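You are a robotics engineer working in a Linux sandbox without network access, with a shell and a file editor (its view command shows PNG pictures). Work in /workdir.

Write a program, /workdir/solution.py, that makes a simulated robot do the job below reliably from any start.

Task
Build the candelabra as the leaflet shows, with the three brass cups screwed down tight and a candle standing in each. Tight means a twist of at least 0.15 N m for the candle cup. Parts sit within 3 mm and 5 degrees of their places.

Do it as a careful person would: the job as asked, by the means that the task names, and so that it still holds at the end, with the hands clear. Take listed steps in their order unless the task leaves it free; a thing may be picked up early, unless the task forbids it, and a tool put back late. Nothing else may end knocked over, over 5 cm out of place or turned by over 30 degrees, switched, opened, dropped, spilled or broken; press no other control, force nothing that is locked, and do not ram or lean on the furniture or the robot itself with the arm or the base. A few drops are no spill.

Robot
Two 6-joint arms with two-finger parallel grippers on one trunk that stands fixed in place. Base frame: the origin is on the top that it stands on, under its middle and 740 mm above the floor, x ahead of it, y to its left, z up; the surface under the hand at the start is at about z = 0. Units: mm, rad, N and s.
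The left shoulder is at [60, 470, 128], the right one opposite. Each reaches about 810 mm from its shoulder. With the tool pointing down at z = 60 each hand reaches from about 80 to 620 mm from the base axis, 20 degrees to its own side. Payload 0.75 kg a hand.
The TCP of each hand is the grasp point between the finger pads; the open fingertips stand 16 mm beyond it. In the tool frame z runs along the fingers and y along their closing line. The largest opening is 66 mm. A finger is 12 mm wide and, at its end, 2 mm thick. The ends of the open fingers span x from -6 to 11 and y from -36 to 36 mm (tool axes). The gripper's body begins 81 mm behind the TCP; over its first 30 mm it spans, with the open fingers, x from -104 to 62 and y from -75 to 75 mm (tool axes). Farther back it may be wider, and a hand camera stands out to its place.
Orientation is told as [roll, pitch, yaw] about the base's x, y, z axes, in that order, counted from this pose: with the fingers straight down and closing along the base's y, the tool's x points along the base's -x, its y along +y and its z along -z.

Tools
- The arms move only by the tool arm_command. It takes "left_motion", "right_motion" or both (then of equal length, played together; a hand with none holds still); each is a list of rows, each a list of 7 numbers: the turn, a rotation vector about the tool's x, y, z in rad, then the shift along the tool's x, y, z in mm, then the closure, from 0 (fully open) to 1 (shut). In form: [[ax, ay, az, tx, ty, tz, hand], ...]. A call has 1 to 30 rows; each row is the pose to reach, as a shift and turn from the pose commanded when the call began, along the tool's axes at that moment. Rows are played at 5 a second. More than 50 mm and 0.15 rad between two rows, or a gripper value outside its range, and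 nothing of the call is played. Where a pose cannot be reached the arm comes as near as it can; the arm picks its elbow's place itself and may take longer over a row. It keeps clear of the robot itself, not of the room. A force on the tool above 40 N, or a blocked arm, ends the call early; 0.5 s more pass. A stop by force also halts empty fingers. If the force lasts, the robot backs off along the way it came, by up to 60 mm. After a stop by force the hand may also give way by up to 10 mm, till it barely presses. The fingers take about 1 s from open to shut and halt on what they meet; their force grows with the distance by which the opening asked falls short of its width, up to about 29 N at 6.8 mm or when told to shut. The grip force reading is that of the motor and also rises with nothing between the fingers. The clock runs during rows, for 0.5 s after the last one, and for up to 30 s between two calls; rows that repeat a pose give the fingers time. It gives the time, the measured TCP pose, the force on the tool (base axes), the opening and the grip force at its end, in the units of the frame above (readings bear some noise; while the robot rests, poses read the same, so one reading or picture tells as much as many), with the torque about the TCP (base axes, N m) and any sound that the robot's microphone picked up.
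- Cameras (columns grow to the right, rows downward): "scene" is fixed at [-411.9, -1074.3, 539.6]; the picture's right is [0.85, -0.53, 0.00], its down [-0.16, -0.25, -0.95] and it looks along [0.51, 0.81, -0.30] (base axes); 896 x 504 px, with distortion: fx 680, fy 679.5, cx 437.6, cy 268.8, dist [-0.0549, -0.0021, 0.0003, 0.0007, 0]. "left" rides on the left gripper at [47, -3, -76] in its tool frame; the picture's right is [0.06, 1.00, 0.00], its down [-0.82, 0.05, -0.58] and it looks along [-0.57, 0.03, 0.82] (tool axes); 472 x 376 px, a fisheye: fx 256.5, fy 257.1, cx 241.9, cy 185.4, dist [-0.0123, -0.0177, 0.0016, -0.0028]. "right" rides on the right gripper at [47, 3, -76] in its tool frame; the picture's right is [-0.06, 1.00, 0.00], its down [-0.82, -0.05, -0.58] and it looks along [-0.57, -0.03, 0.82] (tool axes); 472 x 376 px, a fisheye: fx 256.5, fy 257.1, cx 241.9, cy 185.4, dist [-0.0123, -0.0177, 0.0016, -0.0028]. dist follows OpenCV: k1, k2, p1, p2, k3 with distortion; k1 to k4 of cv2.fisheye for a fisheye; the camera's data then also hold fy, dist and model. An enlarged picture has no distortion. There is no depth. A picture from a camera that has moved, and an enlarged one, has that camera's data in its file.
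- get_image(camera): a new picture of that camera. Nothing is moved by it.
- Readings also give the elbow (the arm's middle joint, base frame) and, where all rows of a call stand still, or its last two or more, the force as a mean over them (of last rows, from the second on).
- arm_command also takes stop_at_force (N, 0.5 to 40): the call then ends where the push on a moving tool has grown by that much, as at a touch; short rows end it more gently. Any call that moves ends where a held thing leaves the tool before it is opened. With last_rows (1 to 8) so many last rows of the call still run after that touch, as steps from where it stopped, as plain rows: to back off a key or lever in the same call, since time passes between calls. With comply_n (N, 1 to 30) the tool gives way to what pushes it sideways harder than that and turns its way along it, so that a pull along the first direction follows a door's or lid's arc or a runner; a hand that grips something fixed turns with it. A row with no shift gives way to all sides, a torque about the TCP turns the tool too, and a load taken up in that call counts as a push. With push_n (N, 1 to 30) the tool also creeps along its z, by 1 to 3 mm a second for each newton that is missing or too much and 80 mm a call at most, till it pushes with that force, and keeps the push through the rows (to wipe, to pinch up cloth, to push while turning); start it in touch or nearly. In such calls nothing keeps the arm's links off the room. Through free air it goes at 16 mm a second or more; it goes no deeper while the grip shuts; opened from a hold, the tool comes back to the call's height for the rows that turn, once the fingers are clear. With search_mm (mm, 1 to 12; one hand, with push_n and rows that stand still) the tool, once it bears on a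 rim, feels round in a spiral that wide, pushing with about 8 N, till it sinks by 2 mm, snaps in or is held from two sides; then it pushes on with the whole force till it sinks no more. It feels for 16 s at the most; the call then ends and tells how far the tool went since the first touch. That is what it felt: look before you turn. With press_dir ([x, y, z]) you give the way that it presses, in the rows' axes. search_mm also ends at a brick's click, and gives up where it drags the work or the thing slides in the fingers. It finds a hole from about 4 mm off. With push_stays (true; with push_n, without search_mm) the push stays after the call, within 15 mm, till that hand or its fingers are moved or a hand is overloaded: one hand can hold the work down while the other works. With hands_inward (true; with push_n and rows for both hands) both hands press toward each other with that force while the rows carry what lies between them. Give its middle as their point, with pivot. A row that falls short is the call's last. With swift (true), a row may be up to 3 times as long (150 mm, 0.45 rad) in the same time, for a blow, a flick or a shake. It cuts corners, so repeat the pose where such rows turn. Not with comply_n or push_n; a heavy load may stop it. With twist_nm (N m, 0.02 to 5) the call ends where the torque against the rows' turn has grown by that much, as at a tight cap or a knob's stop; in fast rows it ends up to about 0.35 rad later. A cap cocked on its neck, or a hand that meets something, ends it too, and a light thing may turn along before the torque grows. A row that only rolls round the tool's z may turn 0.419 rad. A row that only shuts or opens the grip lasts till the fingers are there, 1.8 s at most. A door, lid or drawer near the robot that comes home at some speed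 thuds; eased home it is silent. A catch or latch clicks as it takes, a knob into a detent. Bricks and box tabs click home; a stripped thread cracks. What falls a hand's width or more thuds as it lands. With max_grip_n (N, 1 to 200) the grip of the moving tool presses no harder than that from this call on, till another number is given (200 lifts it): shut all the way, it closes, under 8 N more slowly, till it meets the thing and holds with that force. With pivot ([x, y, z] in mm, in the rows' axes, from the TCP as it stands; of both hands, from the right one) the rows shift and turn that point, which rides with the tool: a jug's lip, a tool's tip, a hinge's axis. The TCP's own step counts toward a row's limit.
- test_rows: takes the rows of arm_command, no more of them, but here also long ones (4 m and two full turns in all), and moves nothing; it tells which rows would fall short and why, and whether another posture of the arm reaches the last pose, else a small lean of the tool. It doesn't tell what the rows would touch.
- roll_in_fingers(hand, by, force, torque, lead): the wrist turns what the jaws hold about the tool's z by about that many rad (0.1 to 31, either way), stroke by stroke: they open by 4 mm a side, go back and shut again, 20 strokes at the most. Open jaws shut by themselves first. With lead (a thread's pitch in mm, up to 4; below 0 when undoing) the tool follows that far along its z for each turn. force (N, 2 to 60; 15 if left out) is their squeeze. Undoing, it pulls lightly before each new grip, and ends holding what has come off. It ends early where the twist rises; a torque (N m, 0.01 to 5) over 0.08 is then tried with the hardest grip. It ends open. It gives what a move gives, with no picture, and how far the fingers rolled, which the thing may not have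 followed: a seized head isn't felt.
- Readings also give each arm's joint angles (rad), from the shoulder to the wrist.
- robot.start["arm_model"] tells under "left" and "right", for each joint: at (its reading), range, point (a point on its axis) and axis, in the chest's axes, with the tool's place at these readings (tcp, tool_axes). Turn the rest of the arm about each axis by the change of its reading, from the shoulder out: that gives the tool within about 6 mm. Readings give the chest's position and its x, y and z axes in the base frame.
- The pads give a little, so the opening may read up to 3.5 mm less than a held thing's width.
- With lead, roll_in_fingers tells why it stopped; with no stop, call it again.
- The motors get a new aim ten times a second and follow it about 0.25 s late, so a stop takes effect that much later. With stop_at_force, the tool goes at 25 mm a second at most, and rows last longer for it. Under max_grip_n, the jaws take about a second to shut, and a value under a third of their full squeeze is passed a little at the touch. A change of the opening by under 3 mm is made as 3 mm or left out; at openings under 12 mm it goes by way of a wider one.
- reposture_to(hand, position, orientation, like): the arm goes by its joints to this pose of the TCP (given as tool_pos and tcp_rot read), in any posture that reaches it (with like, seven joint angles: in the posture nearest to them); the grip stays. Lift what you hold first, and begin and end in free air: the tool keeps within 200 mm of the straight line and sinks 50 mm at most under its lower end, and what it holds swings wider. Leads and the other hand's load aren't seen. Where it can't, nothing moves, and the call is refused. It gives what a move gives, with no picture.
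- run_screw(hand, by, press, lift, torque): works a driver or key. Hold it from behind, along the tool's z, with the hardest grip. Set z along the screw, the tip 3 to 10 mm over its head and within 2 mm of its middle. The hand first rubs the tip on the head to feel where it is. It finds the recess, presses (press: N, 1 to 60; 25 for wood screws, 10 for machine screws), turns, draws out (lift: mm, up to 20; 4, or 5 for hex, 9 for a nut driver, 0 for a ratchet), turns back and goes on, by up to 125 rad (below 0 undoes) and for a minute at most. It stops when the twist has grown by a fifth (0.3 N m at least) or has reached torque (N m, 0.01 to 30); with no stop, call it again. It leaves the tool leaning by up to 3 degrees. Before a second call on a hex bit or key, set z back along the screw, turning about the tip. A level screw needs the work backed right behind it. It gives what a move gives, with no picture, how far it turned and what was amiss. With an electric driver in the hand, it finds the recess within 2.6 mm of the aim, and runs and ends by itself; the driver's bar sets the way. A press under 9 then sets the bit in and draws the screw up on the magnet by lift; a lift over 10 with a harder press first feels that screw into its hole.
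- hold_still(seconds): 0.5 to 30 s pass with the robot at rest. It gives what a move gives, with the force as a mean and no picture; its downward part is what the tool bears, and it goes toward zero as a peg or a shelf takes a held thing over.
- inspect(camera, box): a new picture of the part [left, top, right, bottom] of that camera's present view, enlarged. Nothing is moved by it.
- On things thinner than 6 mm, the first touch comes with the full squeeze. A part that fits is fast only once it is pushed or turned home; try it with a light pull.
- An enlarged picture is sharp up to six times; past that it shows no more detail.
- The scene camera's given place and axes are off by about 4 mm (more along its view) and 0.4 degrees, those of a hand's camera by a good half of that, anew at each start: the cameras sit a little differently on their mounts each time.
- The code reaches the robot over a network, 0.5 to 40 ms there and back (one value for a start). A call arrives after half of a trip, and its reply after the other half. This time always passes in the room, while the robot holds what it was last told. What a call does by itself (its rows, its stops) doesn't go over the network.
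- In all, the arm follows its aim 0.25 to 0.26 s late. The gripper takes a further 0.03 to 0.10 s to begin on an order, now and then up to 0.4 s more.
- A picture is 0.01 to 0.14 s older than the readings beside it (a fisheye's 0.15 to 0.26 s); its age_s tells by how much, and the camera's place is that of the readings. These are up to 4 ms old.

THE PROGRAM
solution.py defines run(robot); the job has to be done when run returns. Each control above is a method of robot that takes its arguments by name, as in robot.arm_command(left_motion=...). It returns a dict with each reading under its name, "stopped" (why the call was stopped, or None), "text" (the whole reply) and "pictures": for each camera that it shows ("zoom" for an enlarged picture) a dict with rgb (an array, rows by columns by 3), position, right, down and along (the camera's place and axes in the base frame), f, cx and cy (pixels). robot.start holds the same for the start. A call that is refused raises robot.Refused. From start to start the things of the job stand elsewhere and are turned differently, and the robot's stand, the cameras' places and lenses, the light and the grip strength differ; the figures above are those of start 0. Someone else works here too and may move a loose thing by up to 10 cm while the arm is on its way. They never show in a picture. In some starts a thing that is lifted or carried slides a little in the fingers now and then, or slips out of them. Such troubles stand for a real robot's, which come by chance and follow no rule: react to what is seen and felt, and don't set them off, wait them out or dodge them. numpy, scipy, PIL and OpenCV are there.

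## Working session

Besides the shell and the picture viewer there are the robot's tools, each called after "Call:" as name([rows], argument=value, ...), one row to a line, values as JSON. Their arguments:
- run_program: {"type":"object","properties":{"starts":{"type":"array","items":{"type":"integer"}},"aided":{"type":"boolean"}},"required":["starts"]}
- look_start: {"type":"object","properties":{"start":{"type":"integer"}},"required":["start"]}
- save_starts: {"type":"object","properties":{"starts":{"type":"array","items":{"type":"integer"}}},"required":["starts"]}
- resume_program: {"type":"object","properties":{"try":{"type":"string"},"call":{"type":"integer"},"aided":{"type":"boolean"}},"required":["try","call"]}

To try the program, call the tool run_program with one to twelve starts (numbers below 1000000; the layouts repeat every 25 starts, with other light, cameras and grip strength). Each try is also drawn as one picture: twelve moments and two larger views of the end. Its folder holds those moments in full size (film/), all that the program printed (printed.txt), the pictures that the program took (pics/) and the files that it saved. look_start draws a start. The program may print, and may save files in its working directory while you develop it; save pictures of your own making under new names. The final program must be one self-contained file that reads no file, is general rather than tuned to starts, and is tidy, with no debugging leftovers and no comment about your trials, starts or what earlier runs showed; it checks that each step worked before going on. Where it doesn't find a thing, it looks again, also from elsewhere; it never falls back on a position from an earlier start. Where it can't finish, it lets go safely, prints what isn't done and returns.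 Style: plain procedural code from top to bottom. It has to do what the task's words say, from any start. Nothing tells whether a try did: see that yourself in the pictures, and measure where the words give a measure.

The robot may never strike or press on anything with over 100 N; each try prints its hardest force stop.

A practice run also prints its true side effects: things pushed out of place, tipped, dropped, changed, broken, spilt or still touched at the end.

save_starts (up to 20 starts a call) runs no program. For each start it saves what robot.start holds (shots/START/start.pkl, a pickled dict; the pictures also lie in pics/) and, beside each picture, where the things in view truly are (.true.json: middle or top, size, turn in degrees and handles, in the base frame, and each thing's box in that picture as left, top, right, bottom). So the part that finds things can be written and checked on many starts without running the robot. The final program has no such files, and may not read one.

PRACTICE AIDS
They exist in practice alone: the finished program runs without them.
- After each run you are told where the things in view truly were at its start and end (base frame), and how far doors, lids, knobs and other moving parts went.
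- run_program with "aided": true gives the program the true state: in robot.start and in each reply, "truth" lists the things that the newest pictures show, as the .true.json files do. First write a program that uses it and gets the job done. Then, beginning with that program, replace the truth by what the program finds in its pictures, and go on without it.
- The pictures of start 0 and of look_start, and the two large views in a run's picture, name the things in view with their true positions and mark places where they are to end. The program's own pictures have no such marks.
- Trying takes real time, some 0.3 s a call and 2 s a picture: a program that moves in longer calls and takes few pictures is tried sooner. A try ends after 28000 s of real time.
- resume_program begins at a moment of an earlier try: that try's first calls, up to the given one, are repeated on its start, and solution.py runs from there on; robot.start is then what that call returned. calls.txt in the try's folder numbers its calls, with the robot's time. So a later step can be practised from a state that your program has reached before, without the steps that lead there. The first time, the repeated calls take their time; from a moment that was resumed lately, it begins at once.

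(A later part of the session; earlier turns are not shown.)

```bash
cd /workdir; cat dev/p3.py dev/p4.py
```

```text
# ---------------------------------------------------------------- seeing

def pixels(picture, points):
    return points[..., :2] / np.maximum(points[..., 2:], 1.0) * picture['f'] + [picture['cx'] - 0.25, picture['cy'] - 0.25]


def prepare(hand, picture):
    """Adds to a picture its colours, the robot's own dark parts and a copy in which a change of material outweighs a shadow."""
    rgb = cv2.GaussianBlur(picture['rgb'].astype(np.float32), (0, 0), 0.8) * hand['tint'].astype(np.float32)
    lit = rgb[::4, ::4, 1]
    rgb *= 115 / np.clip(np.percentile(lit[lit >= min(55, lit.max())], 50), 80, 160)
    red, green, blue = np.moveaxis(rgb + 4, 2, 0)
    cold = blue / green
    dark = (red < 80) & (cold > 0.7) & (cold < 1.15) & (blue < 1.1 * red)
    dark = cv2.morphologyEx(dark.astype(np.uint8), cv2.MORPH_OPEN, np.ones((9, 9), np.uint8))
    picture['clear'] = cv2.dilate(dark, np.ones((7, 7), np.uint8)) == 0
    gleam = np.minimum((green - 140) / 25, (0.9 - cold) / 0.05)
    picture['colours'] = np.clip(np.dstack([np.maximum((0.64 - cold) / 0.07, gleam), (cold - 0.75) / 0.1, (cold - 0.95) / 0.1]), 0, 1)
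    picture['plain'] = rgb @ np.array([[0.3, 0.5, 0.1], [-0.8, 0, 1.45], [-0.8, 1.1, 0]], np.float32).T
    picture['fields'] = {}
    return picture


def take_picture(hand, points):
    """An enlarged picture of some points (in the camera's frame), or None where they are out of view."""
    lens = hand['lens']
    aside = np.linalg.norm(points[:, :2], axis=1, keepdims=True)
    at = unit(points[:, :2]) * np.arctan2(aside, points[:, 2:]) * lens['f'] + [lens['cx'], lens['cy']]
    size = np.array(lens['rgb'].shape[1::-1])
    low, high = np.clip(at.min(0), 0, size), np.clip(at.max(0), 0, size)
    if (high - low).min() < 15:
        return None
    time.sleep(max(0.0, state.pop('unsettled', 0.0)))
    picture = state['robot'].inspect(camera=hand['side'], box=[*map(float, low), *map(float, high)])['pictures']['zoom']
    axes = camera_axes(picture) @ hand['mount'][1].T
    q = solve(hand['side'], picture['position'] - axes @ hand['mount'][0], axes, hand['joints'])
    if q is not None and np.abs(q - hand['joints']).max() < 0.05:
        note_joints(hand, q)
    return prepare(hand, picture)


def field(picture, blur):
    """Edge directions and colours of a picture, blurred, with a rim of zeros."""
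    fields = picture['fields']
    if not fields:
        gx, gy = (cv2.Sobel(picture['plain'], -1, dx, 1 - dx) / 8 for dx in (1, 0))
        twice = (gx * gx - gy * gy).sum(2) + 2j * (gx * gy).sum(2)
        strength = np.sqrt(np.abs(twice)) + 1e-6
        twice /= strength ** 2
        clear = np.clip((strength - 1.5) / 6, 0, 1)
        china = gx[..., 1] + 1j * gy[..., 1]
        china *= np.clip((np.abs(china) - 5) / 10, 0, 1) / (np.abs(china) + 1e-6)
        waves = [clear * twice, clear * twice ** 2, china]
        layers = np.dstack([part(wave) for wave in waves for part in (np.real, np.imag)] + [picture['colours']])
        fields[0] = np.pad(layers * picture['clear'][..., None], ((1, 1), (1, 1), (0, 0))).astype(np.float32)
    if blur not in fields:
        fields[blur] = cv2.GaussianBlur(fields[0], (0, 0), blur)
        fields[blur][..., :6] *= max(1.0, blur / 1.5) ** 0.7
        fields[blur][[0, -1]] = fields[blur][:, [0, -1]] = 0
    return fields[blur]


def sample(picture, thing, place, axes, others=()):
    """The visible samples of a thing at a pose in the camera's frame: points, normals in the picture and kinds."""
    own = [(shape, place + axes @ offset, axes @ turned) for shape, offset, turned in PARTS[thing['kind']]]
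    half = np.array(picture['clear'].shape[::-1]) / 2
    rows = []
    for shape, origin, turned in own:
        found = outline(shape, -turned.T @ origin, max(0.5, 5 * np.linalg.norm(origin + turned @ shape['middle']) / picture['f']))
        found[:, :9] = (found[:, :9].reshape(-1, 3) @ turned.T).reshape(-1, 9)
        found[:, :3] += origin
        rows.append(found)
    rows = np.vstack(rows)
    rows = rows[((rows[:, :3] - place) @ axes[:, 2] > thing['sunk']) & (rows[:, 2] > 15)
                & (np.abs(pixels(picture, rows[:, :3]) - half) < 1.4 * half).all(1)]
    for shape, origin, turned in own:
        rows = rows[~hidden(shape, (rows[:, :3] - origin) @ turned, -turned.T @ origin)]
    for shape, origin, turned in others:
        behind = np.where((rows[:, 9:] == 2) & (shape['rows'][:, 4] == 2).any(), 3, 1)
        rows = rows[~hidden(shape, (rows[:, :3] * behind - origin) @ turned, -turned.T @ origin)]
    at = pixels(picture, rows[:, :3])
    normal = unit(pixels(picture, rows[:, :3] + 0.01 * unit(rows[:, 3:6])) - at)[:, ::-1] * [-1, 1]
    outward = pixels(picture, rows[:, :3] + 0.01 * rows[:, 6:9]) - at
    return rows[:, :3], normal * np.where((outward * normal).sum(1) < 0, -1, 1)[:, None], rows[:, 9].astype(int)


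def in_view(picture, at, margin=4):
    inside = ((at >= margin) & (at < np.array(picture['clear'].shape[::-1]) - margin - 1)).all(-1)
    index = np.where(inside[..., None], at + 0.5, 0).astype(int)
    return inside & picture['clear'][index[..., 1], index[..., 0]], index


def search(picture, samples, cov, finest, count, budget, apart=0):
    """The best shifts of some samples within three sigmas of cov (so far apart across the view), and their scores."""
    points, normal, kind = samples
    edges, colours = np.flatnonzero(kind > 0), np.flatnonzero(kind < 0)
    chosen = np.r_[edges[::len(edges) // 130 + 1], colours[::len(colours) // 30 + 1]]
    points, kind, wave = points[chosen], kind[chosen], normal[chosen] @ [1, 1j]
    waves = [0.7 * wave ** 2 * (kind == 1), 0.3 * wave ** 4 * (kind == 1), -wave * (kind == 2)]
    weights = np.c_[np.array([part(w) for w in waves for part in (np.real, np.imag)]).T / max(1, (kind > 0).sum()),
                    0.4 * (kind[:, None] == [-1, -2, -3]) / max(1, (kind < 0).sum())].astype(np.float32)
    middle = points.mean(0)
    scale = picture['f'] / middle[2]
    ray = unit(middle)
    extent = np.linalg.norm(np.cross(points - middle, ray), axis=1).mean()
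    stretch = np.eye(3) + np.outer(ray, ray) * (np.linalg.norm(middle) / max(extent, 3.0) - 1)
    squeeze = np.linalg.inv(stretch)
    spreads, directions = np.linalg.eigh(squeeze @ cov @ squeeze.T)
    ranges, basis = 3 * np.sqrt(np.maximum(spreads, 1e-6)), stretch @ directions
    step = max(finest, 1.5 / scale)
    while np.prod(2 * np.round(ranges / step) + 1) > budget:
        step *= 1.15

    def scores(shifts):
        layers = field(picture, 2 ** max(0, round(2 * np.log2(0.6 * step * scale)) / 2))
        index = np.clip(pixels(picture, points + (shifts @ basis.T)[..., None, :]) + 1.5, 0, np.array(layers.shape[1::-1]) - 1).astype(int)
        return np.einsum('...pk,pk->...', layers[index[..., 1], index[..., 0]], weights)

    grid = np.stack(np.meshgrid(*[np.arange(-n, n + 1) for n in np.round(ranges / step)]), -1).reshape(-1, 3) * step
    value, best = scores(grid), []
    while len(best) < 3 * count and value.max() > -9:
        best.append(grid[value.argmax()])
        away = grid - best[-1]
        value[(np.abs(away).max(1) < 1.5 * step) | (np.linalg.norm(np.cross(away @ basis.T, ray), axis=1) < apart)] = -9
    best, around = np.array(best), np.stack(np.meshgrid(*[[-1, 0, 1]] * 3), -1).reshape(-1, 3)
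    while step > 1.4 * max(finest, 1.2 / scale):
        step /= 1.6
        tries = np.clip(best[:, None] + around * step, -ranges - step, ranges + step)
        best = tries[np.arange(len(best)), scores(tries).argmax(1)]
    value, found = scores(best), []
    for k in np.argsort(-value):
        if all(np.abs(best[k] - best[j]).max() > step for j in found):
            found.append(k)
    return best[found[:count]] @ basis.T, value[found[:count]]


def find_edges(picture, at, normal, kind, reach):
    """For each sample, how far along its normal the likeliest edge lies and how clear that edge is."""
    offsets = np.arange(-np.ceil(reach) - 2, np.ceil(reach) + 3)
    tangent = normal[:, ::-1] * [-1, 1]
    strips = [cv2.remap(picture['plain'], ((at + side * tangent)[:, None] + normal[:, None] * offsets[:, None]).astype(np.float32),
                        None, cv2.INTER_LINEAR, borderMode=cv2.BORDER_REPLICATE) for side in (-1.5, 0, 1.5)]
    mean = sum(strips) / 3
    across, along = (mean[:, :-2] - mean[:, 2:]) / 2, (strips[2] - strips[0])[:, 2:-2] / 3
    china = (kind == 2)[:, None]
    slope = np.where(china, np.maximum(across[..., 1] - 2, 0), np.linalg.norm(across, axis=2))
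    askew = np.where(china, np.abs(along[..., 1]) / 2, np.linalg.norm(along, axis=2))
    middle = slope[:, 1:-1]
    peak = (middle >= slope[:, :-2]) & (middle > slope[:, 2:])
    offset = offsets[2:-2] + peak * 0.5 * (slope[:, :-2] - slope[:, 2:]) / np.minimum(slope[:, :-2] - 2 * middle + slope[:, 2:], -1e-6)
    clear = peak * np.clip((middle - 1) / 4, 0, 1) * np.clip(1.3 - 2 * askew / np.maximum(middle, 1e-3), 0, 1)
    best = (clear * (1 + 0.15 * np.log1p(middle)) * np.exp(-0.5 * (offset / (0.6 * reach)) ** 2)).argmax(1)
    each = np.arange(len(at))
    return offset[each, best], clear[each, best]


def fit(picture, samples, centre, move, prior, reaches):
    """Refines the shift and turn (about centre) that lays samples on the picture's edges."""
    points, normal, kind = samples
    tolerance = max(1.0, 0.22 * picture['f'] / max(centre[2], 40))
    for reach in reaches:
        moved = (points - centre) @ turn(move[3:]).T + centre + move[:3]
        at = pixels(picture, moved)
        seen, index = in_view(picture, at)
        use = seen & (kind > 0)
        if use.sum() < 25:
            return None
        q, n = moved[use], normal[use]
        offset, clear = find_edges(picture, at[use], n, kind[use], reach * tolerance)
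        slopes = picture['f'] / q[:, 2:] * np.c_[n, -(n * q[:, :2]).sum(1) / q[:, 2]]
        slopes = np.c_[slopes, np.cross(q - centre - move[:3], slopes)]
        step, sigma = np.zeros(6), 0.25 * reach * tolerance
        for _ in range(4):
            weight = clear / (1 + ((offset - slopes @ step) / sigma) ** 2) ** 2 / sigma ** 2 * min(0.15, 25 / use.sum())
            information, pull = slopes.T @ (slopes * weight[:, None]), slopes.T @ (weight * offset)
            step = np.linalg.solve(information + prior, pull - prior @ move)
        move = np.r_[move[:3] + step[:3], turn_of(turn(step[3:]) @ turn(move[3:]))]
    hits = np.exp(-((offset - slopes @ step) / (1.1 * tolerance)) ** 4) * np.clip(clear * 4, 0, 1)
    tinted = seen & (kind < 0)
    colour = (picture['colours'][index[tinted, 1], index[tinted, 0], -kind[tinted] - 1].sum() + 2) / (tinted.sum() + 3)
    quality = hits.sum() / (use.sum() + 8) * min(1.0, 0.25 + colour * 1.4)
    return dict(move=move, information=information, pull=pull - information @ step, quality=quality,
                share=use.sum() / (kind > 0).sum(), surprise=move @ prior @ move, hits=hits, at=at[use])


def solids(frame, which):
    """The turned shapes of some things, as seen from a frame."""
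    origin, view = pose_of(frame)
    found = []
    for thing in which:
        place, axes = pose_of(thing)
        found += [(shape, view.T @ (place + axes @ offset - origin), view.T @ axes @ turned) for shape, offset, turned in PARTS[thing['kind']]]
    return found


def middle_of(thing):
    return PARTS[thing['kind']][0][0]['middle']


def first_guesses(picture, samples, centre, cov, extent):
    """Likely shifts and turns of some samples about centre, and how rough they are in mm."""
    spreads, turns = np.linalg.eigh(cov[3:, 3:])
    along = cov[:, 3:] @ turns[:, -1] / spreads[-1]
    count = min(6, int(np.sqrt(spreads[-1]) * extent))
    step = 2.5 * np.sqrt(spreads[-1]) / (count + 0.5)
    rest = cov - np.outer(along, along) * (spreads[-1] - (step / 2) ** 2) * (count > 0)
    wobble = 0.4 * extent * np.sqrt(np.linalg.eigvalsh(rest[3:, 3:])[-2:].mean())
    guesses = []
    for k in range(-count, count + 1):
        move = along * k * step
        turned = (samples[0] - centre) @ turn(move[3:]).T + centre + move[:3]
        shifts, scores = search(picture, (turned, *samples[1:]), rest[:3, :3] + 0.5 * np.eye(3), wobble, 2 if count else 4, 2500 if count else 5000)
        guesses += [(score - 0.02 * (k / (count + 0.5)) ** 2, move + rest[:, :3] @ np.linalg.solve(rest[:3, :3], shift))
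                    for shift, score in zip(shifts, scores)]
    return [move for _, move in sorted(guesses, key=lambda guess: -guess[0])[:4 + count // 2]], wobble


def match(hand, picture, thing, point):
    """The best fit of a thing in a picture of one of its points, near where it is believed to be."""
    centre, axes, slopes = relative(thing, hand['camera'], point)
    if thing['kind'] != 'arm':
        slopes[3:] -= np.outer(axes[:, 2], axes[:, 2] @ slopes[3:])
    cov = slopes @ state['cov'] @ slopes.T + np.diag([0.3] * 3 + [0.003] * 3) ** 2
    others = solids(hand['camera'], [other for other in things if other is not thing])
    samples = sample(picture, thing, centre - axes @ point, axes, others if np.trace(cov[:3, :3]) < 15 ** 2 else ())
    if (samples[2] > 0).sum() < 25:
        return None
    extent = np.sqrt(((samples[0] - centre) ** 2).sum(1).mean())
    moves, wobble = first_guesses(picture, samples, centre, cov, extent)
    prior, wide = np.linalg.inv(cov * 2), np.clip(3 * wobble * picture['f'] / max(centre[2], 40), 4, 14)

    def best_of(fits):
        return max(filter(None, fits), key=lambda f: f['quality'] * min(1, 0.6 + f['share']) - 0.003 * f['surprise'], default=None)

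    def resample(move):
        turned = turn(move[3:]) @ axes
        points, normal, kind = sample(picture, thing, centre + move[:3] - turned @ point, turned, others)
        return (points - centre - move[:3]) @ turn(move[3:]) + centre, normal, kind

    best = best_of([fit(picture, resample(move) if np.linalg.norm(move * [1, 1, 1, 80, 80, 80]) > 5 else samples, centre, move, prior,
                        (wide, 0.7 * wide, 4, 3, 2)) for move in moves])
    if best is None:
        return None
    samples = resample(best['move'])
    depth = np.r_[unit(centre), 0, 0, 0] * 1.5 * centre[2] * np.linalg.norm(centre) / picture['f'] / extent
    best = best_of([fit(picture, samples, centre, best['move'] + k * depth, prior, (3, 2.5, 2, 2)) for k in (0, -1, 1, -2, 2)])
    if best is not None:
        best.update(point=point, place=centre + best['move'][:3], axes=turn(best['move'][3:]) @ axes)
    return best


def accept(hand, thing, found):
    """Takes a fit into the filter, with an allowance for the errors that all its edges share."""
    values, vectors = np.linalg.eigh(found['information'])
    values = np.maximum(values, 1e-9)
    weights = np.sqrt(values)[:, None] * vectors.T
    ray, far = unit(found['place']), np.linalg.norm(found['place'])
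    shared = np.diag([0.05 + 0.0004 * far] * 3 + [0.002] * 3) ** 2
    shared[:3, :3] += np.outer(ray, ray) * (0.004 * far) ** 2
    whiten = np.linalg.inv(np.linalg.cholesky(np.eye(6) + weights @ shared @ weights.T))
    learn(thing, hand['camera'], found['point'], found['place'], found['axes'], whiten @ weights,
          whiten @ (vectors.T @ found['pull'] / np.sqrt(values)))


def picture_of(hand, thing, point, reach):
    centre, axes, slopes = relative(thing, hand['camera'], point)
    margin = 5 + 3 * np.sqrt(np.linalg.eigvalsh((slopes @ state['cov'] @ slopes.T)[:3, :3]))[1]
    corners = np.r_[np.eye(3), -np.eye(3)]
    points = [origin + turned[:, 2] * z + corners * (r + margin) for shape, origin, turned in solids(hand['camera'], [thing])
              for r, *ends in shape['slabs'] for z in ends]
    return take_picture(hand, centre + corners * (reach + margin) if reach else np.vstack(points)) if centre[2] > 20 else None


def see(hand, thing, point=None, reach=0):
    """Looks at a thing, or at what lies within reach of one of its points, and learns from it where it is found as expected."""
    point = middle_of(thing) if point is None else point
    picture = picture_of(hand, thing, point, reach)
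    found = picture and match(hand, picture, thing, point)
    good = bool(found) and found['quality'] > 0.47 and found['surprise'] < 25
    trace('see', hand, thing, picture, found, good)  #DEV
    if good:
        accept(hand, thing, found)
    return good


# ---------------------------------------------------------------- room to move

def disc(origin, axis, radius, low, high):
    return [*origin, *axis, radius, low, high]


def rod_between(start, end, radius):
    return disc(start, unit(end - start), radius, -radius / 2, np.linalg.norm(end - start) + radius / 2)


def discs_of(frame, which):
    return [disc(origin, axes[:, 2], *slab) for shape, origin, axes in solids(frame, which) for slab in shape['slabs']]


def hand_balls(gap):
    """Balls (x, y, z, radius) that fill the gripper, in the tool's frame."""
    balls = [(54, 0, -86, 14), (0, 0, -125, 36), (0, 0, -165, 36), (0, 0, -200, 36)]
    balls += [(x, y, z, 24) for x, z in ((-55, -128), (-90, -120)) for y in (-14, 14)]
    balls += [(x, y, -92, 15) for x in (-16, 14) for y in range(-62, 63, 31)]
    for sign in (1, -1):
        for z in (15, 11, 6, 0, -7, -15, -25, -37, -52):
            radius, wide = 1 + (15 - z) * 0.19, 6 + (15 - z) * 0.33
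            balls += [(x * (wide - radius), sign * (gap / 2 + radius), z, radius) for x in (-1, 0, 1)]
    return np.array(balls, float)


def carried(hand):
    return [thing for thing in things if thing['on'] is hand]


def load_balls(hand):
    """Balls that cover what the hand holds, in the tool's frame."""
    balls = []
    for shape, origin, axes in solids(hand, carried(hand)):
        for radius, low, high in shape['slabs']:
            size = min(radius, 5.0)
            for z in np.arange(low + min(size, (high - low) / 2), high, 12):
                for angle in np.arange(0, 6.2, np.pi / 4 if radius > 5 else 7):
                    balls.append((*origin + axes @ [(radius - size) * np.cos(angle), (radius - size) * np.sin(angle), z], size))
    return np.array(balls).reshape(-1, 4)


def surroundings(hand, skip=()):
    """Everything that a hand must keep off, as discs."""
    discs = [disc(np.zeros(3), UP, 2000, -50, 0), disc(np.zeros(3), UP, 55, 0, 500), *state['fixtures']]
    discs += [disc(shoulder, UP, 80, -128, -35) for shoulder in SHOULDERS.values()]
    discs += discs_of(None, [thing for thing in things if thing['on'] is not hand and not any(thing is s for s in skip)])
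    for other in hands.values():
        place, axes, points, _ = chain(other['side'], other['joints'])
        discs.append(disc(points[0], UP, 55, -40, 40))
        if other is not hand:
            discs += [rod_between(points[0], points[2], 55), rod_between(points[2], points[3], 40),
                      disc(place, axes[:, 2], 62, -78, 16), disc(place, axes[:, 2], 80, -235, -78),
                      disc(place - 75 * axes[:, 0], axes[:, 2], 45, -152, -98)]
    return np.array(discs)


def gaps(balls, discs):
    offset = balls[:, None, :3] - discs[:, :3]
    height = np.einsum('bdk,dk->bd', offset, discs[:, 3:6])
    aside = np.sqrt(np.maximum(np.einsum('bdk,bdk->bd', offset, offset) - height ** 2, 0)) - discs[:, 6]
    above = np.maximum(discs[:, 7] - height, height - discs[:, 8])
    return (np.hypot(np.maximum(aside, 0), np.maximum(above, 0)) + np.minimum(np.maximum(aside, above), 0)).min(1) - balls[:, 3]


def clearance(hand, q, balls, discs):
    """The room left round a hand (with these balls) and its forearm, at joint readings q."""
    place, axes, points, _ = chain(hand['side'], true_joints(hand, q))
    placed = np.c_[balls[:, :3] @ axes.T + place + hand['error'][12:], balls[:, 3]]
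    forearm = np.c_[np.linspace(points[2], points[3], 7), np.full(7, 34)]
    return min(gaps(np.r_[placed, forearm], discs).min(), gaps(placed, np.array([rod_between(points[0], points[2], 45)])).min())


def joints_for(hand, place, axes, near=None):
    """The joint readings at which the tool truly has this pose, or None."""
    error = true_joints(hand, 0)
    q = solve(hand['side'], place - hand['error'][12:], axes, np.array([0, 0, 0, 0, 1.5, 0]) if near is None else near + error)
    return None if q is None or (q - error < LOWEST).any() or (q - error > HIGHEST).any() else q - error


def strain(q):
    """How awkward a posture is: stretched out, folded up, or with a straight or wound-up wrist."""
    if q is None:
        return np.inf
    return ((max(0, 1.0 - q[2]) * 3) ** 2 + (max(0, q[2] - 2.4) * 4) ** 2 + (max(0, 0.7 - q[4]) * 3) ** 2
            + (max(0, q[4] - 1.9) * 4) ** 2 + (q[3] / 1.2) ** 2 + (max(0, abs(q[5]) - 2) * 1.5) ** 2)


# ---------------------------------------------------------------- moving

DEAD_BAND = np.array([1.2, 1.5, 2, 1.5, 1.5, 4]) * 1e-3
STICKING = np.array([0, 0, 2, 6, 6, 6]) * 1e-3


class Stuck(Exception):
    """A step can't be finished as planned."""


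def take_reply(reply):
    for side, hand in hands.items():
        q = read_joints(reply, side)
        finer = solve(side, *read_pose(reply, side), q)
        note_joints(hand, q if finer is None or np.abs(finer - q).max() > 0.004 else finer)
        hand.update(reply=reply, gap=reply[side + '_finger_gap'])
    state['unsettled'] = 0.45


def reset_aim(hand):
    hand['aim'] = read_pose(hand['reply'], hand['side'])


def send(hand, poses, **options):
    """Plays commanded poses, and tells whether all were played."""
    for first in range(0, len(poses), 20):
        place, axes = hand['aim']
        part = poses[first:first + 20]
        rows = [[*map(float, turn_of(axes.T @ a)), *map(float, axes.T @ (p - place)), float(hand['closure'])] for p, a in part]
        reply = state['robot'].arm_command(**{hand['side'] + '_motion': rows}, **options)
        take_reply(reply)
        hand['aim'] = part[-1]
        trace('sent', hand, reply)  #DEV
        played = not reply['stopped'] and reply['text'].startswith('t:')
        if not played:
            reset_aim(hand)
        for thing in carried(hand):
            if hand['gap'] < 0.5 * GRIPS[thing['kind']][0] or 'left the tool' in str(reply['stopped']):
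                hand_over(thing, None)
                raise Stuck('the %s slipped out of the fingers' % thing['kind'])
        if not played:
            return False
    return True


def lag(side, q):
    """By how much each joint's command has to lead it for the arm's weight, and by how much more or less for friction."""
    _, axes, points, joint_axes = chain(side, q)
    levers = (np.cross(points[3] + axes @ [-20, 0, 100] - points, -UP) * joint_axes).sum(1)
    return -levers * [0, 4.4e-5, 3.6e-5, 7e-5, 3e-5, 0], np.array([2.2, 0.03 * max(levers[1], 200), 5, 2.5, 2.5, 2.5]) * 1e-3


def follow(hand, path, pace, touching=False, **options):
    """Moves through joint readings at pace mm a row, leading each joint by its lag."""
    side, before = hand['side'], hand['joints']
    start = solve(side, *hand['aim'], before)
    commands, last, way = [before if start is None else start], before, np.zeros(6)
    for q in path:
        moves = np.abs(q - last) > DEAD_BAND
        way, last = np.where(moves, np.sign(q - last), way), np.where(moves, q, last)
        sag, friction = lag(side, last)
        commands.append(last + sag + friction * way)
    fine = np.vstack([np.linspace(a, b, 1 + int(np.abs(b - a).max() / 0.03), endpoint=False) for a, b in zip(commands, commands[1:])] + commands[-1:])
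    poses = [chain(side, q)[:2] for q in fine]
    way_along = np.cumsum([0] + [max(np.linalg.norm(b[0] - a[0]), 330 * np.linalg.norm(turn_of(a[1].T @ b[1])), 1e-6) for a, b in zip(poses, poses[1:])])
    stops = [0.0]
    while stops[-1] < way_along[-1]:
        stops.append(stops[-1] + min(pace, 6 + stops[-1], max(min(pace, 4), 0.55 * (way_along[-1] - stops[-1]))))
    done = send(hand, [chain(side, [np.interp(s, way_along, column) for column in fine.T])[:2] for s in stops[1:]], **options)
    if done and not touching:
        lead = commands[-1] - hand['joints']
        slid = np.abs(hand['joints'] - before) > 0.004
        stuck = friction + STICKING
        expected = np.where(slid & (way != 0), 0.4 * lead + 0.6 * (sag + friction * way), np.clip(lead, sag - stuck, sag + stuck))
        hand['aim'] = chain(side, hand['joints'] + expected)[:2]
    trace('follow', hand, path[-1], commands[-1], way, touching)  #DEV
    return done


def slopes_at(hand, point):
    """How a point that rides on the tool moves with each joint."""
    points, axes = chain(hand['side'], true_joints(hand, hand['joints']))[2:]
    return np.cross(axes, point - hand['error'][12:] - points).T


def nudge(hand, point, shift, counted, joints, **options):
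    """Shifts such a point along the counted axes with only some joints; their friction holds the others."""
    q = hand['joints'].copy()
    q[joints] += np.linalg.lstsq(slopes_at(hand, point)[np.ix_(counted, joints)], shift[counted], rcond=None)[0]
    return follow(hand, [q], 4, **options)


def straight(hand, start, end, near):
    """Joint readings along a straight line between two tool poses, or None."""
    swing = turn_of(end[1] @ start[1].T)
    count = 1 + int(max(np.linalg.norm(end[0] - start[0]) / 8, np.linalg.norm(swing) / 0.05))
    path = [near]
    for part in np.arange(1, count + 1) / count:
        path.append(joints_for(hand, start[0] + (end[0] - start[0]) * part, turn(swing * part) @ start[1], path[-1]))
        if path[-1] is None or np.abs(path[-1] - path[-2]).max() > 0.5:
            return None
    return path[1:]


def glide(hand, place, axes, pace=15, **options):
    path = straight(hand, pose_of(hand), (place, axes), hand['joints'])
    if path is None:
        raise Stuck('a pose is out of reach')
    return follow(hand, path, pace, **options)


def rise(hand, height, pace=20, **options):
    """Goes straight up, as far as the arm reaches."""
    place, axes = pose_of(hand)
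    for part in (1, 0.75, 0.5, 0.25):
        path = straight(hand, (place, axes), (place + UP * height * part, axes), hand['joints'])
        if path is not None and path[-1][2] > 0.4:
            return follow(hand, path, pace, **options)
    return False


def travel(hand, goal):
    """Goes to joint readings by a way that keeps clear of everything."""
    balls, discs, start = np.r_[hand_balls(hand['gap']), load_balls(hand)], surroundings(hand), hand['joints']
    ends = [(chain(hand['side'], q)[0], clearance(hand, q, balls, discs)) for q in (start, goal)]

    def length(a, b):
        return np.linalg.norm((b - a) * [500, 450, 350, 200, 200, 100])

    def free(a, b):
        for part in sorted(np.linspace(0, 1, 3 + int(length(a, b) / 18))[1:], key=lambda p: abs(p - 0.5)):
            q = a + (b - a) * part
            place = chain(hand['side'], q)[0]
            if clearance(hand, q, balls, discs) < min(28, *[room - 2 + 0.12 * np.linalg.norm(place - end) for end, room in ends]):
                return False
        return True

    def raised(q, height):
        place, axes = chain(hand['side'], true_joints(hand, q))[:2]
        higher = joints_for(hand, place + hand['error'][12:] + UP * height, axes, q)
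        return q if higher is None else higher

    random = np.random.default_rng(0)
    ways = [[]] + [[raised(start, a), raised(goal, b)] for a in (0, 40, 90, 150, 220) for b in (0, 40, 90, 150, 220)]
    for _ in range(150):
        middle = start + (goal - start) * random.random() + random.normal(size=6) * [0.2, 0.35, 0.3, 0.2, 0.3, 0.2] - [0, 0.2, 0, 0, 0, 0]
        ways.append([raised(start, random.choice([0, 40, 100])), np.clip(middle, LOWEST, HIGHEST), raised(goal, random.choice([0, 40, 100]))])
    for way in sorted(ways, key=lambda w: sum(map(length, [start] + w, w + [goal]))):
        if all(map(free, [start] + way, way + [goal])):
            if not follow(hand, way + [goal], 40) and hand['reply']['stopped']:
                raise Stuck('the way was blocked')
            return True
    raise Stuck('there is no free way')


def set_fingers(hand, gap, **options):
    hand['closure'] = float(np.clip(1 - gap / 66, 0, 1))
    send(hand, [hand['aim']] * 3, **options)


def leaning(heading, tilt, roll=0.0):
    """Tool axes that point down, leaned by tilt toward a heading."""
    return about_z(heading) @ about_y(-tilt) @ DOWN @ about_z(roll)


def go_and_view(hand, point, distance, floor=0, wish=(0.0, 0.0, 0.0)):
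    """Brings the hand's camera to where it sees a point, with the tool above a floor and near a wished heading, tilt and roll."""
    balls, discs = np.r_[hand_balls(hand['gap']), load_balls(hand)], surroundings(hand)
    sight = hand['camera']['axes'] @ [0, -0.34, 0.94]
    outward = np.arctan2(*(point - SHOULDERS[hand['side']])[1::-1])
    options = []
    for aside in np.arange(-1.8, 1.9, 0.3):
        for tilt in np.arange(-0.45, 1.25, 0.15):
            for far in (1, 1.25, 1.5):
                axes = leaning(outward + aside, tilt, wish[2])
                place = point - axes @ (sight * distance * far + hand['camera']['place'])
                q = joints_for(hand, place, axes)
                if q is not None and place[2] > floor:
                    options.append((strain(q) + 1.5 * (aside - wish[0]) ** 2 + 3 * (tilt - wish[1]) ** 2 + 4 * (far - 1), q))
    for _, q in sorted(options, key=lambda option: option[0])[:150]:
        if clearance(hand, q, balls, discs) > 30:
            return travel(hand, q)
    return False


def park(hand):
    side = 1 if hand['side'] == 'left' else -1
    travel(hand, joints_for(hand, np.array([270, 400.0 * side, 330]), leaning(-0.3 * side, 0.2)))
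```

```bash
cd /workdir; cat dev/p5.py dev/p6.py | head -c 29000
```

```text
# ---------------------------------------------------------------- finding things

# How high a kind's underside may lie while it waits, and what it rests on (radius, top over that underside).
RESTS = {'foot': (0, []), 'stem': (12, [(90, 0)]), 'collar': (12, [(90, 0)]), 'arm': (40, [(10, 0), (120, -28)]),
         'pan': (12, [(70, 0)]), 'cup': (12, [(70, 0)]), 'candle': (8, [(36, 22)])}


def overlaps(thing):
    """Whether a thing's believed place is taken by another thing."""
    others = [other for other in things if other is not thing]
    place, axes = pose_of(thing)
    if any(other['kind'] == thing['kind'] and np.linalg.norm((pose_of(other)[0] - place)[:2]) < 38 for other in others):
        return True
    return bool(others) and gaps(np.array([[*place + axes @ middle_of(thing), 9]]), np.array(discs_of(None, others)))[0] < 0


def candidates(hand, picture, thing, around, reach):
    """Where in a picture a thing may stand, within reach of a point: (score, place, axes), best first."""
    origin, view = pose_of(hand['camera'])
    tile = min(reach, 70)
    spread = view.T @ np.diag([tile / 3, tile / 3, 7]) ** 2 @ view
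    found = []
    for dx in np.arange(tile - reach, reach, 2 * tile):
        for dy in np.arange(tile - reach, reach, 2 * tile):
            for yaw in np.arange(0, np.pi, np.pi / 14) if thing['kind'] == 'arm' else [0]:
                place, axes = np.array([around[0] + dx, around[1] + dy, RESTS[thing['kind']][0]]), about_z(yaw)
                samples = sample(picture, thing, view.T @ (place - origin), view.T @ axes)
                if len(samples[0]) > 25:
                    finest, count, budget = {'arm': (3, 2, 2500), 'foot': (3, 3, 6000)}.get(thing['kind'], (1, 5, 9000))
                    shifts, scores = search(picture, samples, spread, finest, count, budget, 12)
                    found += [(score, place + view @ shift, axes) for shift, score in zip(shifts, scores)]
    return sorted(found, key=lambda option: -option[0])


def covered(hand, picture, thing):
    """Whether known things would hide much of a thing from the camera."""
    place, axes, _ = relative(thing, hand['camera'])
    alone, behind = (len(sample(picture, thing, place, axes, others)[0]) for others in ((), solids(hand['camera'], things)))
    return behind < 0.6 * alone


def spot(hand, picture, thing, options):
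    """Checks likely places of a thing in enlarged pictures, and keeps the first that holds."""
    view = pose_of(hand['camera'])[1]
    thing['sunk'] = 30 if thing['kind'] == 'candle' else -99
    tried = []
    while options and options[0][0] > 0.2 and len(tried) < 5:
        score, place, axes = options.pop(0)
        settle(thing, None, place, axes, [1e-3] * 3 + [0.003, 0.003, 1e-3])
        if overlaps(thing) or any(np.linalg.norm((place - other)[:2]) < 8 for other in tried) or covered(hand, picture, thing):
            continue
        tried.append(place)
        tied = np.eye(len(state['cov']))
        tied[thing['at'].start + np.array([0, 1, 2, 5])] = np.linalg.solve(lever(place, np.eye(3)), slopes_of(hand['camera']))[[0, 1, 2, 5]]
        state['cov'] = tied @ state['cov'] @ tied.T
        loosen(thing, [3, 3, 8, 0, 0, 0], view)
        loosen(thing, [0, 0, 0, 0, 0, 0.12 * (thing['kind'] == 'arm')])
        trace('note', f'try {thing["kind"]} {score:.2f} at {place.round()}')  #DEV
        if see(hand, thing) or see(hand, thing):
            height = np.eye(1, 6, 2) / (0.3 if thing['kind'] == 'foot' else 12)
            learn(thing, None, np.zeros(3), thing['place'] * [1, 1, 0] + UP * RESTS[thing['kind']][0], thing['axes'], height)
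            if not overlaps(thing) and not covered(hand, picture, thing):
                return True
    return False


def wide_picture(hand, station):
    origin, view = pose_of(hand['camera'])
    ring = [np.array([*station, 30]) + about_z(angle)[:, 0] * 210 for angle in np.arange(0, 6.2, np.pi / 4)]
    return take_picture(hand, (np.array(ring) - origin) @ view)


def survey(hand, wanted, stations):
    """Looks from one station after another until all wanted things are found."""
    for number, station in enumerate(stations):
        if all(map(known, wanted)):
            return
        if not go_and_view(hand, np.array([*station, 0.0]), 370, 290, (0.5 * np.sign(station[1]) * (-1) ** (number // 2), -0.2, 0)):
            continue
        picture = wide_picture(hand, station)
        for thing in near(np.array([*station, 0.0]), 160):
            see(hand, thing)
        trace('wide', hand, picture, station)  #DEV
        options = {}
        for thing in wanted:
            if not known(thing):
                if thing['kind'] not in options:
                    options[thing['kind']] = candidates(hand, picture, thing, station, 140)
                if spot(hand, picture, thing, options[thing['kind']]):
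                    things.append(thing)
    for thing in wanted:
        if not known(thing):
            raise Stuck('a %s was not found' % thing['kind'])


def find_again(hand, thing):
    """Searches round the place where a thing was last believed to be."""
    around = pose_of(thing)[0][:2]
    things[:] = [other for other in things if other is not thing]
    survey(hand, [thing], [around + offset for offset in ((0, 0), (60, 0), (-60, 0), (0, 90), (0, -90), (0, 0))])


def near(point, reach):
    return [thing for thing in things if thing['on'] is None and np.linalg.norm((pose_of(thing)[0] - point)[:2]) < reach]


def calibrate(hand, point, floor, wishes):
    """Looks at the things round a point from several postures, which shows how the arm differs from its readings."""
    for wish in wishes:
        if go_and_view(hand, point, 250, floor, wish):
            for thing in near(point, 140):
                see(hand, thing)


def note_rests():
    """Adds what the waiting things stand on to the obstacles."""
    for thing in things:
        state['fixtures'] += [disc(pose_of(thing)[0], UP, radius, -60, top) for radius, top in RESTS[thing['kind']][1]]


def note_leaflet(cups):
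    """Keeps the hands off the leaflet, which leans back just behind the row of cups."""
    front, face = max(pose_of(cup)[0][0] for cup in cups) + 50, about_y(0.33)
    state['fixtures'] += [disc([front, y, 0] + face[:, 2] * 140, face[:, 0], 145, 0, 60) for y in range(250, 551, 75)]


# ---------------------------------------------------------------- taking and placing

# For each kind: its width, how high on it the pads bear, how far beyond the TCP on the fingers, and the tool's tilts.
GRIPS = {'foot': (8, 135, 5, (0, 0.2, 0.4, 0.6)), 'stem': (52, 36, 3, (0.45, 0.6, 0.75)), 'collar': (28, 8.5, 11.5, (0.3, 0.45, 0.6)),
         'arm': (26, 19, 5, (0.3, 0.45, 0.6)), 'pan': (52, 10, 11, (0,)), 'cup': (29, 24, 6, (0,)), 'candle': (21, 58, 3, (0.6, 0.72, 0.85))}
SPINS = [about_z(angle) for angle in np.arange(0, 2 * np.pi, np.pi / 16)]


def tool_for(hold, place, axes):
    """The tool pose that brings a thing with this hold (its pose in the tool's frame) to a place and axes."""
    tool = axes @ hold[1].T
    return place - tool @ hold[0], tool


def hold_of(thing):
    return thing['place'], thing['axes']


def open_gap(thing):
    return min(66, GRIPS[thing['kind']][0] + 16)


def best_placing(hand, thing, hold, places, spins):
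    """The cost and the thing's axes with which the hand best serves all these places."""
    balls, discs = hand_balls(open_gap(thing)), surroundings(hand, [thing])
    options = []
    for axes in spins:
        postures = [joints_for(hand, *tool_for(hold, place, axes)) for place in places]
        cost = max(map(strain, postures))
        if thing['kind'] == 'cup' and cost < np.inf:
            cost += (postures[0][5] + 2) ** 2
        options.append((cost, axes, postures))
    best = np.inf, None
    for cost, axes, postures in sorted(options, key=lambda option: option[0]):
        if cost >= best[0]:
            break
        room = min(clearance(hand, q, balls, discs) for q in postures)
        if room > 0.5 and cost + 6 / (room + 1) < best[0]:
            best = cost + 6 / (room + 1), axes
    return best


def plan_grip(hand, thing, places, spins):
    """The hold with which the hand can both take a thing and bring it to the places."""
    _, height, depth, tilts = GRIPS[thing['kind']]
    place, axes = pose_of(thing)
    balls, discs = hand_balls(open_gap(thing)), surroundings(hand)
    above_tips = balls[balls[:, 2] < -5]
    best = np.inf, None
    for tilt in tilts:
        placing = None
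        for heading in np.arange(0, 2 * np.pi, np.pi / 12):
            grip = leaning(heading, tilt).T
            hold = UP * depth - grip @ UP * height, grip
            tcp, tool = tool_for(hold, place, axes)
            postures = [joints_for(hand, tcp - tool[:, 2] * back, tool) for back in (0, 25, 60)]
            cost = max(map(strain, postures))
            if cost >= best[0] or min(clearance(hand, q, balls, discs) for q in postures) < -1.5:
                continue
            room = min(clearance(hand, q, above_tips, discs) for q in postures)
            if placing is None or thing['kind'] == 'arm':
                placing = best_placing(hand, thing, hold, places, spins)[0]
            if room > 2 and cost + 15 / room + placing < best[0]:
                best = cost + 15 / room + placing, hold
    trace('note', f'grip {thing["kind"]} cost {best[0]:.1f}', best[1] and np.degrees(np.arccos(-best[1][1][2, 2])))  #DEV
    return best[1]


def home_in(hand, goal, tolerance, tries=6):
    """Brings the tool within a tolerance of a pose (given by a function, as the belief may change)."""
    for _ in range(tries):
        (place, axes), (wanted, wanted_axes) = pose_of(hand), goal()
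        miss, square = wanted - place, np.linalg.norm(turn_of(axes @ wanted_axes.T)) < 0.03
        trace('note', '   home', miss, np.degrees(turn_of(axes @ wanted_axes.T)))  #DEV
        if square and np.linalg.norm(miss * [1, 1, 0.7]) < tolerance:
            return True
        if square and np.linalg.norm(miss) < 4 and abs(miss @ axes[:, 2]) < tolerance:
            nudge(hand, place, miss, [0, 1, 2], [3, 4])
        else:
            glide(hand, wanted, wanted_axes)
    return False


def allow_slip(thing, amount):
    """A held thing may slide between the pads and swing about the line that joins them; the arm may also turn on its hub."""
    loosen(thing, np.array([1, 0.2, 1, 0.005, 0.03, 0.005]) * amount, about=UP * GRIPS[thing['kind']][2])
    loosen(thing, [0, 0, 0, 0, 0, 0.1 * amount * (thing['kind'] == 'arm')], thing['axes'])


def allow_nudges(amount=1.0):
    """The candelabra may have slid a little, and its arm may have swung."""
    for thing in things:
        if thing['fitted']:
            sigmas = {'foot': [1.5, 1.5, 0, 0, 0, 0.01], 'arm': [0.1, 0.1, 0.05, 0.004, 0.004, 0.04]}
            loosen(thing, np.array(sigmas.get(thing['kind'], [0.1, 0.1, 0.05, 0.002, 0.002, 0])) * amount)


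def find(hand, thing, point=None, reach=0):
    """Sees a thing; where it is not as expected, looks again and allows for more of an unseen move."""
    for amount in (0, 2, 5):
        if thing['on'] is hand:
            allow_slip(thing, amount)
        elif thing['fitted']:
            allow_nudges(amount)
        else:
            loosen(thing, np.array([1.5, 1.5, 0.3, 0.003, 0.003, 0.03]) * amount)
        if see(hand, thing, point, reach):
            return
    raise Stuck('the %s is not where it was expected' % thing['kind'])


def take(hand, thing, places, spins):
    """Takes a thing and lifts it clear of its rest."""
    hold = plan_grip(hand, thing, places, spins)
    if hold is None:
        raise Stuck('there is no room to grip the %s' % thing['kind'])

    def goal(back):
        tcp, tool = tool_for(hold, *pose_of(thing))
        return tcp - tool[:, 2] * back, tool

    set_fingers(hand, open_gap(thing))
    travel(hand, joints_for(hand, *goal(60)))
    find(hand, thing)
    home_in(hand, lambda: goal(28), 2.5, 2)
    find(hand, thing)
    home_in(hand, lambda: goal(0), 1.2)
    find(hand, thing)
    if not home_in(hand, lambda: goal(0), 0.8 if thing['kind'] == 'cup' else 1.3) and np.linalg.norm(goal(0)[0] - pose_of(hand)[0]) > 3:
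        raise Stuck('the hand does not get to the %s' % thing['kind'])
    set_fingers(hand, 0)
    trace('note', 'gap', hand['gap'], hand['reply'][hand['side'] + '_grip_force'])  #DEV
    if abs(hand['gap'] + 1 - GRIPS[thing['kind']][0]) > 4:
        raise Stuck('the %s is not between the pads' % thing['kind'])
    hand_over(thing, hand)
    loosen(thing, [0.7, 1.5, 0.7, 0.012, 0.012, 0.012])
    allow_slip(thing, 0.3)
    see(hand, thing)
    trace('note', 'hold', thing['place'] - hold[0], np.degrees(turn_of(thing['axes'] @ hold[1].T)))  #DEV
    rise(hand, 34, 8)
    allow_slip(thing, 1)
    thing['sunk'] = -99
    find(hand, thing)
    trace('note', 'hold', thing['place'] - hold[0], np.degrees(turn_of(thing['axes'] @ hold[1].T)))  #DEV


def back_off(hand):
    place, axes = pose_of(hand)
    glide(hand, place - axes[:, 2] * 45, axes)


def let_go(hand, thing, on):
    hand_over(thing, on)
    set_fingers(hand, open_gap(thing) - 4)
    back_off(hand)


def fetch(hand, thing, places, spins):
    """Takes a thing; where that fails, steps back, searches for it and tries again."""
    for attempt in range(4):
        try:
            return take(hand, thing, places, spins)
        except Stuck as trouble:
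            trace('note', 'TROUBLE', trouble)  #DEV
            if attempt == 3 or carried(hand):
                raise
            set_fingers(hand, open_gap(thing))
            back_off(hand)
            find_again(hand, thing)


def bring_foot(hand, foot, spot):
    """Carries the foot by its rod, just clear of the table, to where both hands reach it."""
    fetch(hand, foot, [spot, spot + UP * 20], SPINS)
    axes = best_placing(hand, foot, hold_of(foot), [spot, spot + UP * 20], SPINS)[1]
    glide(hand, *tool_for(hold_of(foot), spot + UP * 15, axes), 25)
    home_in(hand, lambda: tool_for(hold_of(foot), spot + UP * 6, axes), 3, 2)
    glide(hand, *tool_for(hold_of(foot), spot - UP * 5, axes), 4, touching=True)
    let_go(hand, foot, None)
    settle(foot, None, foot['place'] * [1, 1, 0], axes, [4, 4, 0.2, 0.002, 0.002, 0.01])
    foot['fitted'] = True
    find(hand, foot)


def point_of(host, point):
    place, axes = pose_of(host)
    return place + axes @ point


def look_at_frame(hand):
    """Takes a look at the parts that carry the others."""
    for thing in things:
        if thing['fitted'] and thing['kind'] in ('foot', 'arm'):
            see(hand, thing)


def lower_onto(hand, thing, host, seat, tip, spins):
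    """Brings the held thing over a seat of the host and lowers it past the tip that stands this high above the seat."""
    def point(height):
        return point_of(host, seat + UP * height)

    axes = best_placing(hand, thing, hold_of(thing), [point(0), point(tip + 30)], spins)[1]
    if axes is None:
        raise Stuck('there is no room to place the %s' % thing['kind'])

    def goal(height):
        return tool_for(hold_of(thing), point(height), axes)

    def miss():
        """How high the thing is over the tip, and how far beside it the shoulder alone would lower it."""
        place = pose_of(thing)[0]
        way = slopes_at(hand, place)[:, 1]
        height = (place - point(tip))[2]
        trace('note', '  offset', place - point(tip), np.degrees(relative(thing, host)[1][:2, 2]), hand['reply'][hand['side'] + '_ft_force'])  #DEV
        return height, place - way * height / way[2] - point(tip)

    def look():
        see(hand, host, seat + UP * (tip - 5), 25)
        find(hand, thing)

    def centre(tolerance):
        for _ in range(6):
            aside = miss()[1]
            if np.linalg.norm(aside) < tolerance:
                break
            nudge(hand, pose_of(thing)[0], -aside, [0, 1], [3, 4])

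    def sink(height, touching=False):
        nudge(hand, pose_of(thing)[0], UP * (height - miss()[0]), [2], [1], touching=touching)

    tcp, tool = goal(tip + 30)
    travel(hand, joints_for(hand, tcp - tool[:, 0] * {'pan': 42, 'cup': 15}.get(thing['kind'], 0), tool))
    allow_slip(thing, 0.6)
    find(hand, thing)
    look_at_frame(hand)
    find(hand, host, seat + UP * (tip - 5), 25)
    for attempt in range(5):
        for _ in range(4):
            q = joints_for(hand, *goal(tip))
            q[1] += 13 / slopes_at(hand, point(tip))[2, 1]
            follow(hand, [q], 12)
            height, aside = miss()
            if np.linalg.norm(aside) < 3 and abs(height - 13) < 4:
                break
        look()
        centre(1.2)
        for _ in range(4):
            if miss()[0] < 6:
                break
            sink(4)
        look()
        centre(0.5)
        sink(-4 if thing['kind'] == 'cup' else -8, True)
        allow_slip(thing, 1)
        allow_nudges(0.5)
        look()
        if miss()[0] < (-0.6 if thing['kind'] == 'cup' else -4):
            break
        trace('note', 'RETRY')  #DEV
    else:
        raise Stuck('the %s does not go on' % thing['kind'])
    if thing['kind'] != 'cup':
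        if tip > 15:
            for height in np.linspace(tip - 8, 4, 2 + int(tip / 40))[1:]:
                glide(hand, *goal(height), 8)
                miss()  #DEV
        sink(-tip - 2, True)
        miss()  #DEV


def seated(hand, thing, host, seat):
    """Notes a part that was let go as fitted, and tells from a look how far it is off its seat."""
    play = 0.025 if thing['kind'] == 'candle' else 0.008
    upright = turn(np.cross(thing['axes'][:, 2], UP)) @ thing['axes']
    allow_nudges()
    settle(thing, host, seat, upright, [0.4, 0.4, 2, play, play, 0.1])
    thing['fitted'] = True
    look_at_frame(hand)
    find(hand, thing)
    trace('note', 'placed', thing['kind'], thing['place'] - seat, np.degrees(thing['axes'][:2, 2]))  #DEV
    return np.linalg.norm(thing['place'] - seat)


# ---------------------------------------------------------------- screwing

PITCH = 1.25
FIRM, ENOUGH = 0.27, 0.235


def twist(hand):
    """The wrist's torque about the tool's z; some 0.05 N m of it is the joint's own friction."""
    return -np.array(hand['reply'][hand['side'] + '_torque']) @ read_pose(hand['reply'], hand['side'])[1][:, 2]


def roll(hand, angle, **options):
    """Turns the wrist and sinks as the thread does."""
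    place, axes = hand['aim']
    angles = np.linspace(0, angle, 2 + int(angle / 0.1))[1:]
    return send(hand, [(place + axes[:, 2] * PITCH * a / (2 * np.pi), axes @ about_z(a)) for a in angles], **options)


def stroke(hand):
    """Turns a held cup as far as the wrist goes or until it is tight, and gives the torque that it bore at rest."""
    while hand['joints'][5] < 2.5:
        if not roll(hand, min(1.9, 2.65 - hand['joints'][5]), twist_nm=0.1) or twist(hand) > 0.15:
            break
    else:
        return 0.0
    felt = [0.0, 0.0]
    while len(felt) < 16 and sorted(felt)[-2] < FIRM and hand['joints'][5] < 2.85:
        roll(hand, 0.025)
        felt.append(twist(hand))
    trace('note', 'felt', np.round(felt, 2).tolist(), hand['joints'][5])  #DEV
    return sorted(felt)[-2]


def screw_down(hand, cup, host, seat):
    """Screws on the held cup stroke by stroke, taking a new grip after each."""
    def goal():
        tool = pose_of(hand)[1]
        return point_of(cup, UP * sum(GRIPS['cup'][1:3])), turn(np.cross(tool[:, 2], -pose_of(host)[1][:, 2])) @ tool

    for count in range(9):
        torque = stroke(hand)
        if count == 0:
            allow_slip(cup, 1)
            allow_nudges()
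            look_at_frame(hand)
            find(hand, cup)
            trace('note', 'caught', relative(cup, host)[0] - seat)  #DEV
            if (relative(cup, host)[0] - seat)[2] > 5:
                return False
        hand_over(cup, host)
        set_fingers(hand, 42)
        if torque < ENOUGH:
            q = joints_for(hand, *goal(), hand['joints'])
            follow(hand, [np.r_[q[:5], -2.5]], 45)
        if seated(hand, cup, host, seat) < 1.5 and torque >= ENOUGH:
            back_off(hand)
            return True
        home_in(hand, goal, 0.8)
        set_fingers(hand, 0)
        hand_over(cup, hand)
        loosen(cup, [0.5, 1, 0.5, 0.005, 0.005, 0])
    raise Stuck('a cup does not get tight')


def fit_part(hand, thing, host, seat, tip, spins):
    fetch(hand, thing, [point_of(host, seat + UP * height) for height in (0, tip + 30)], spins)
    for attempt in range(3):
        lower_onto(hand, thing, host, seat, tip, spins)
        if thing['kind'] != 'cup':
            let_go(hand, thing, host)
            if seated(hand, thing, host, seat) > 3:
                raise Stuck('the %s does not sit right' % thing['kind'])
            return
        if screw_down(hand, thing, host, seat):
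            return
        rise(hand, 25, 8)
    raise Stuck('the thread of a cup does not catch')
```

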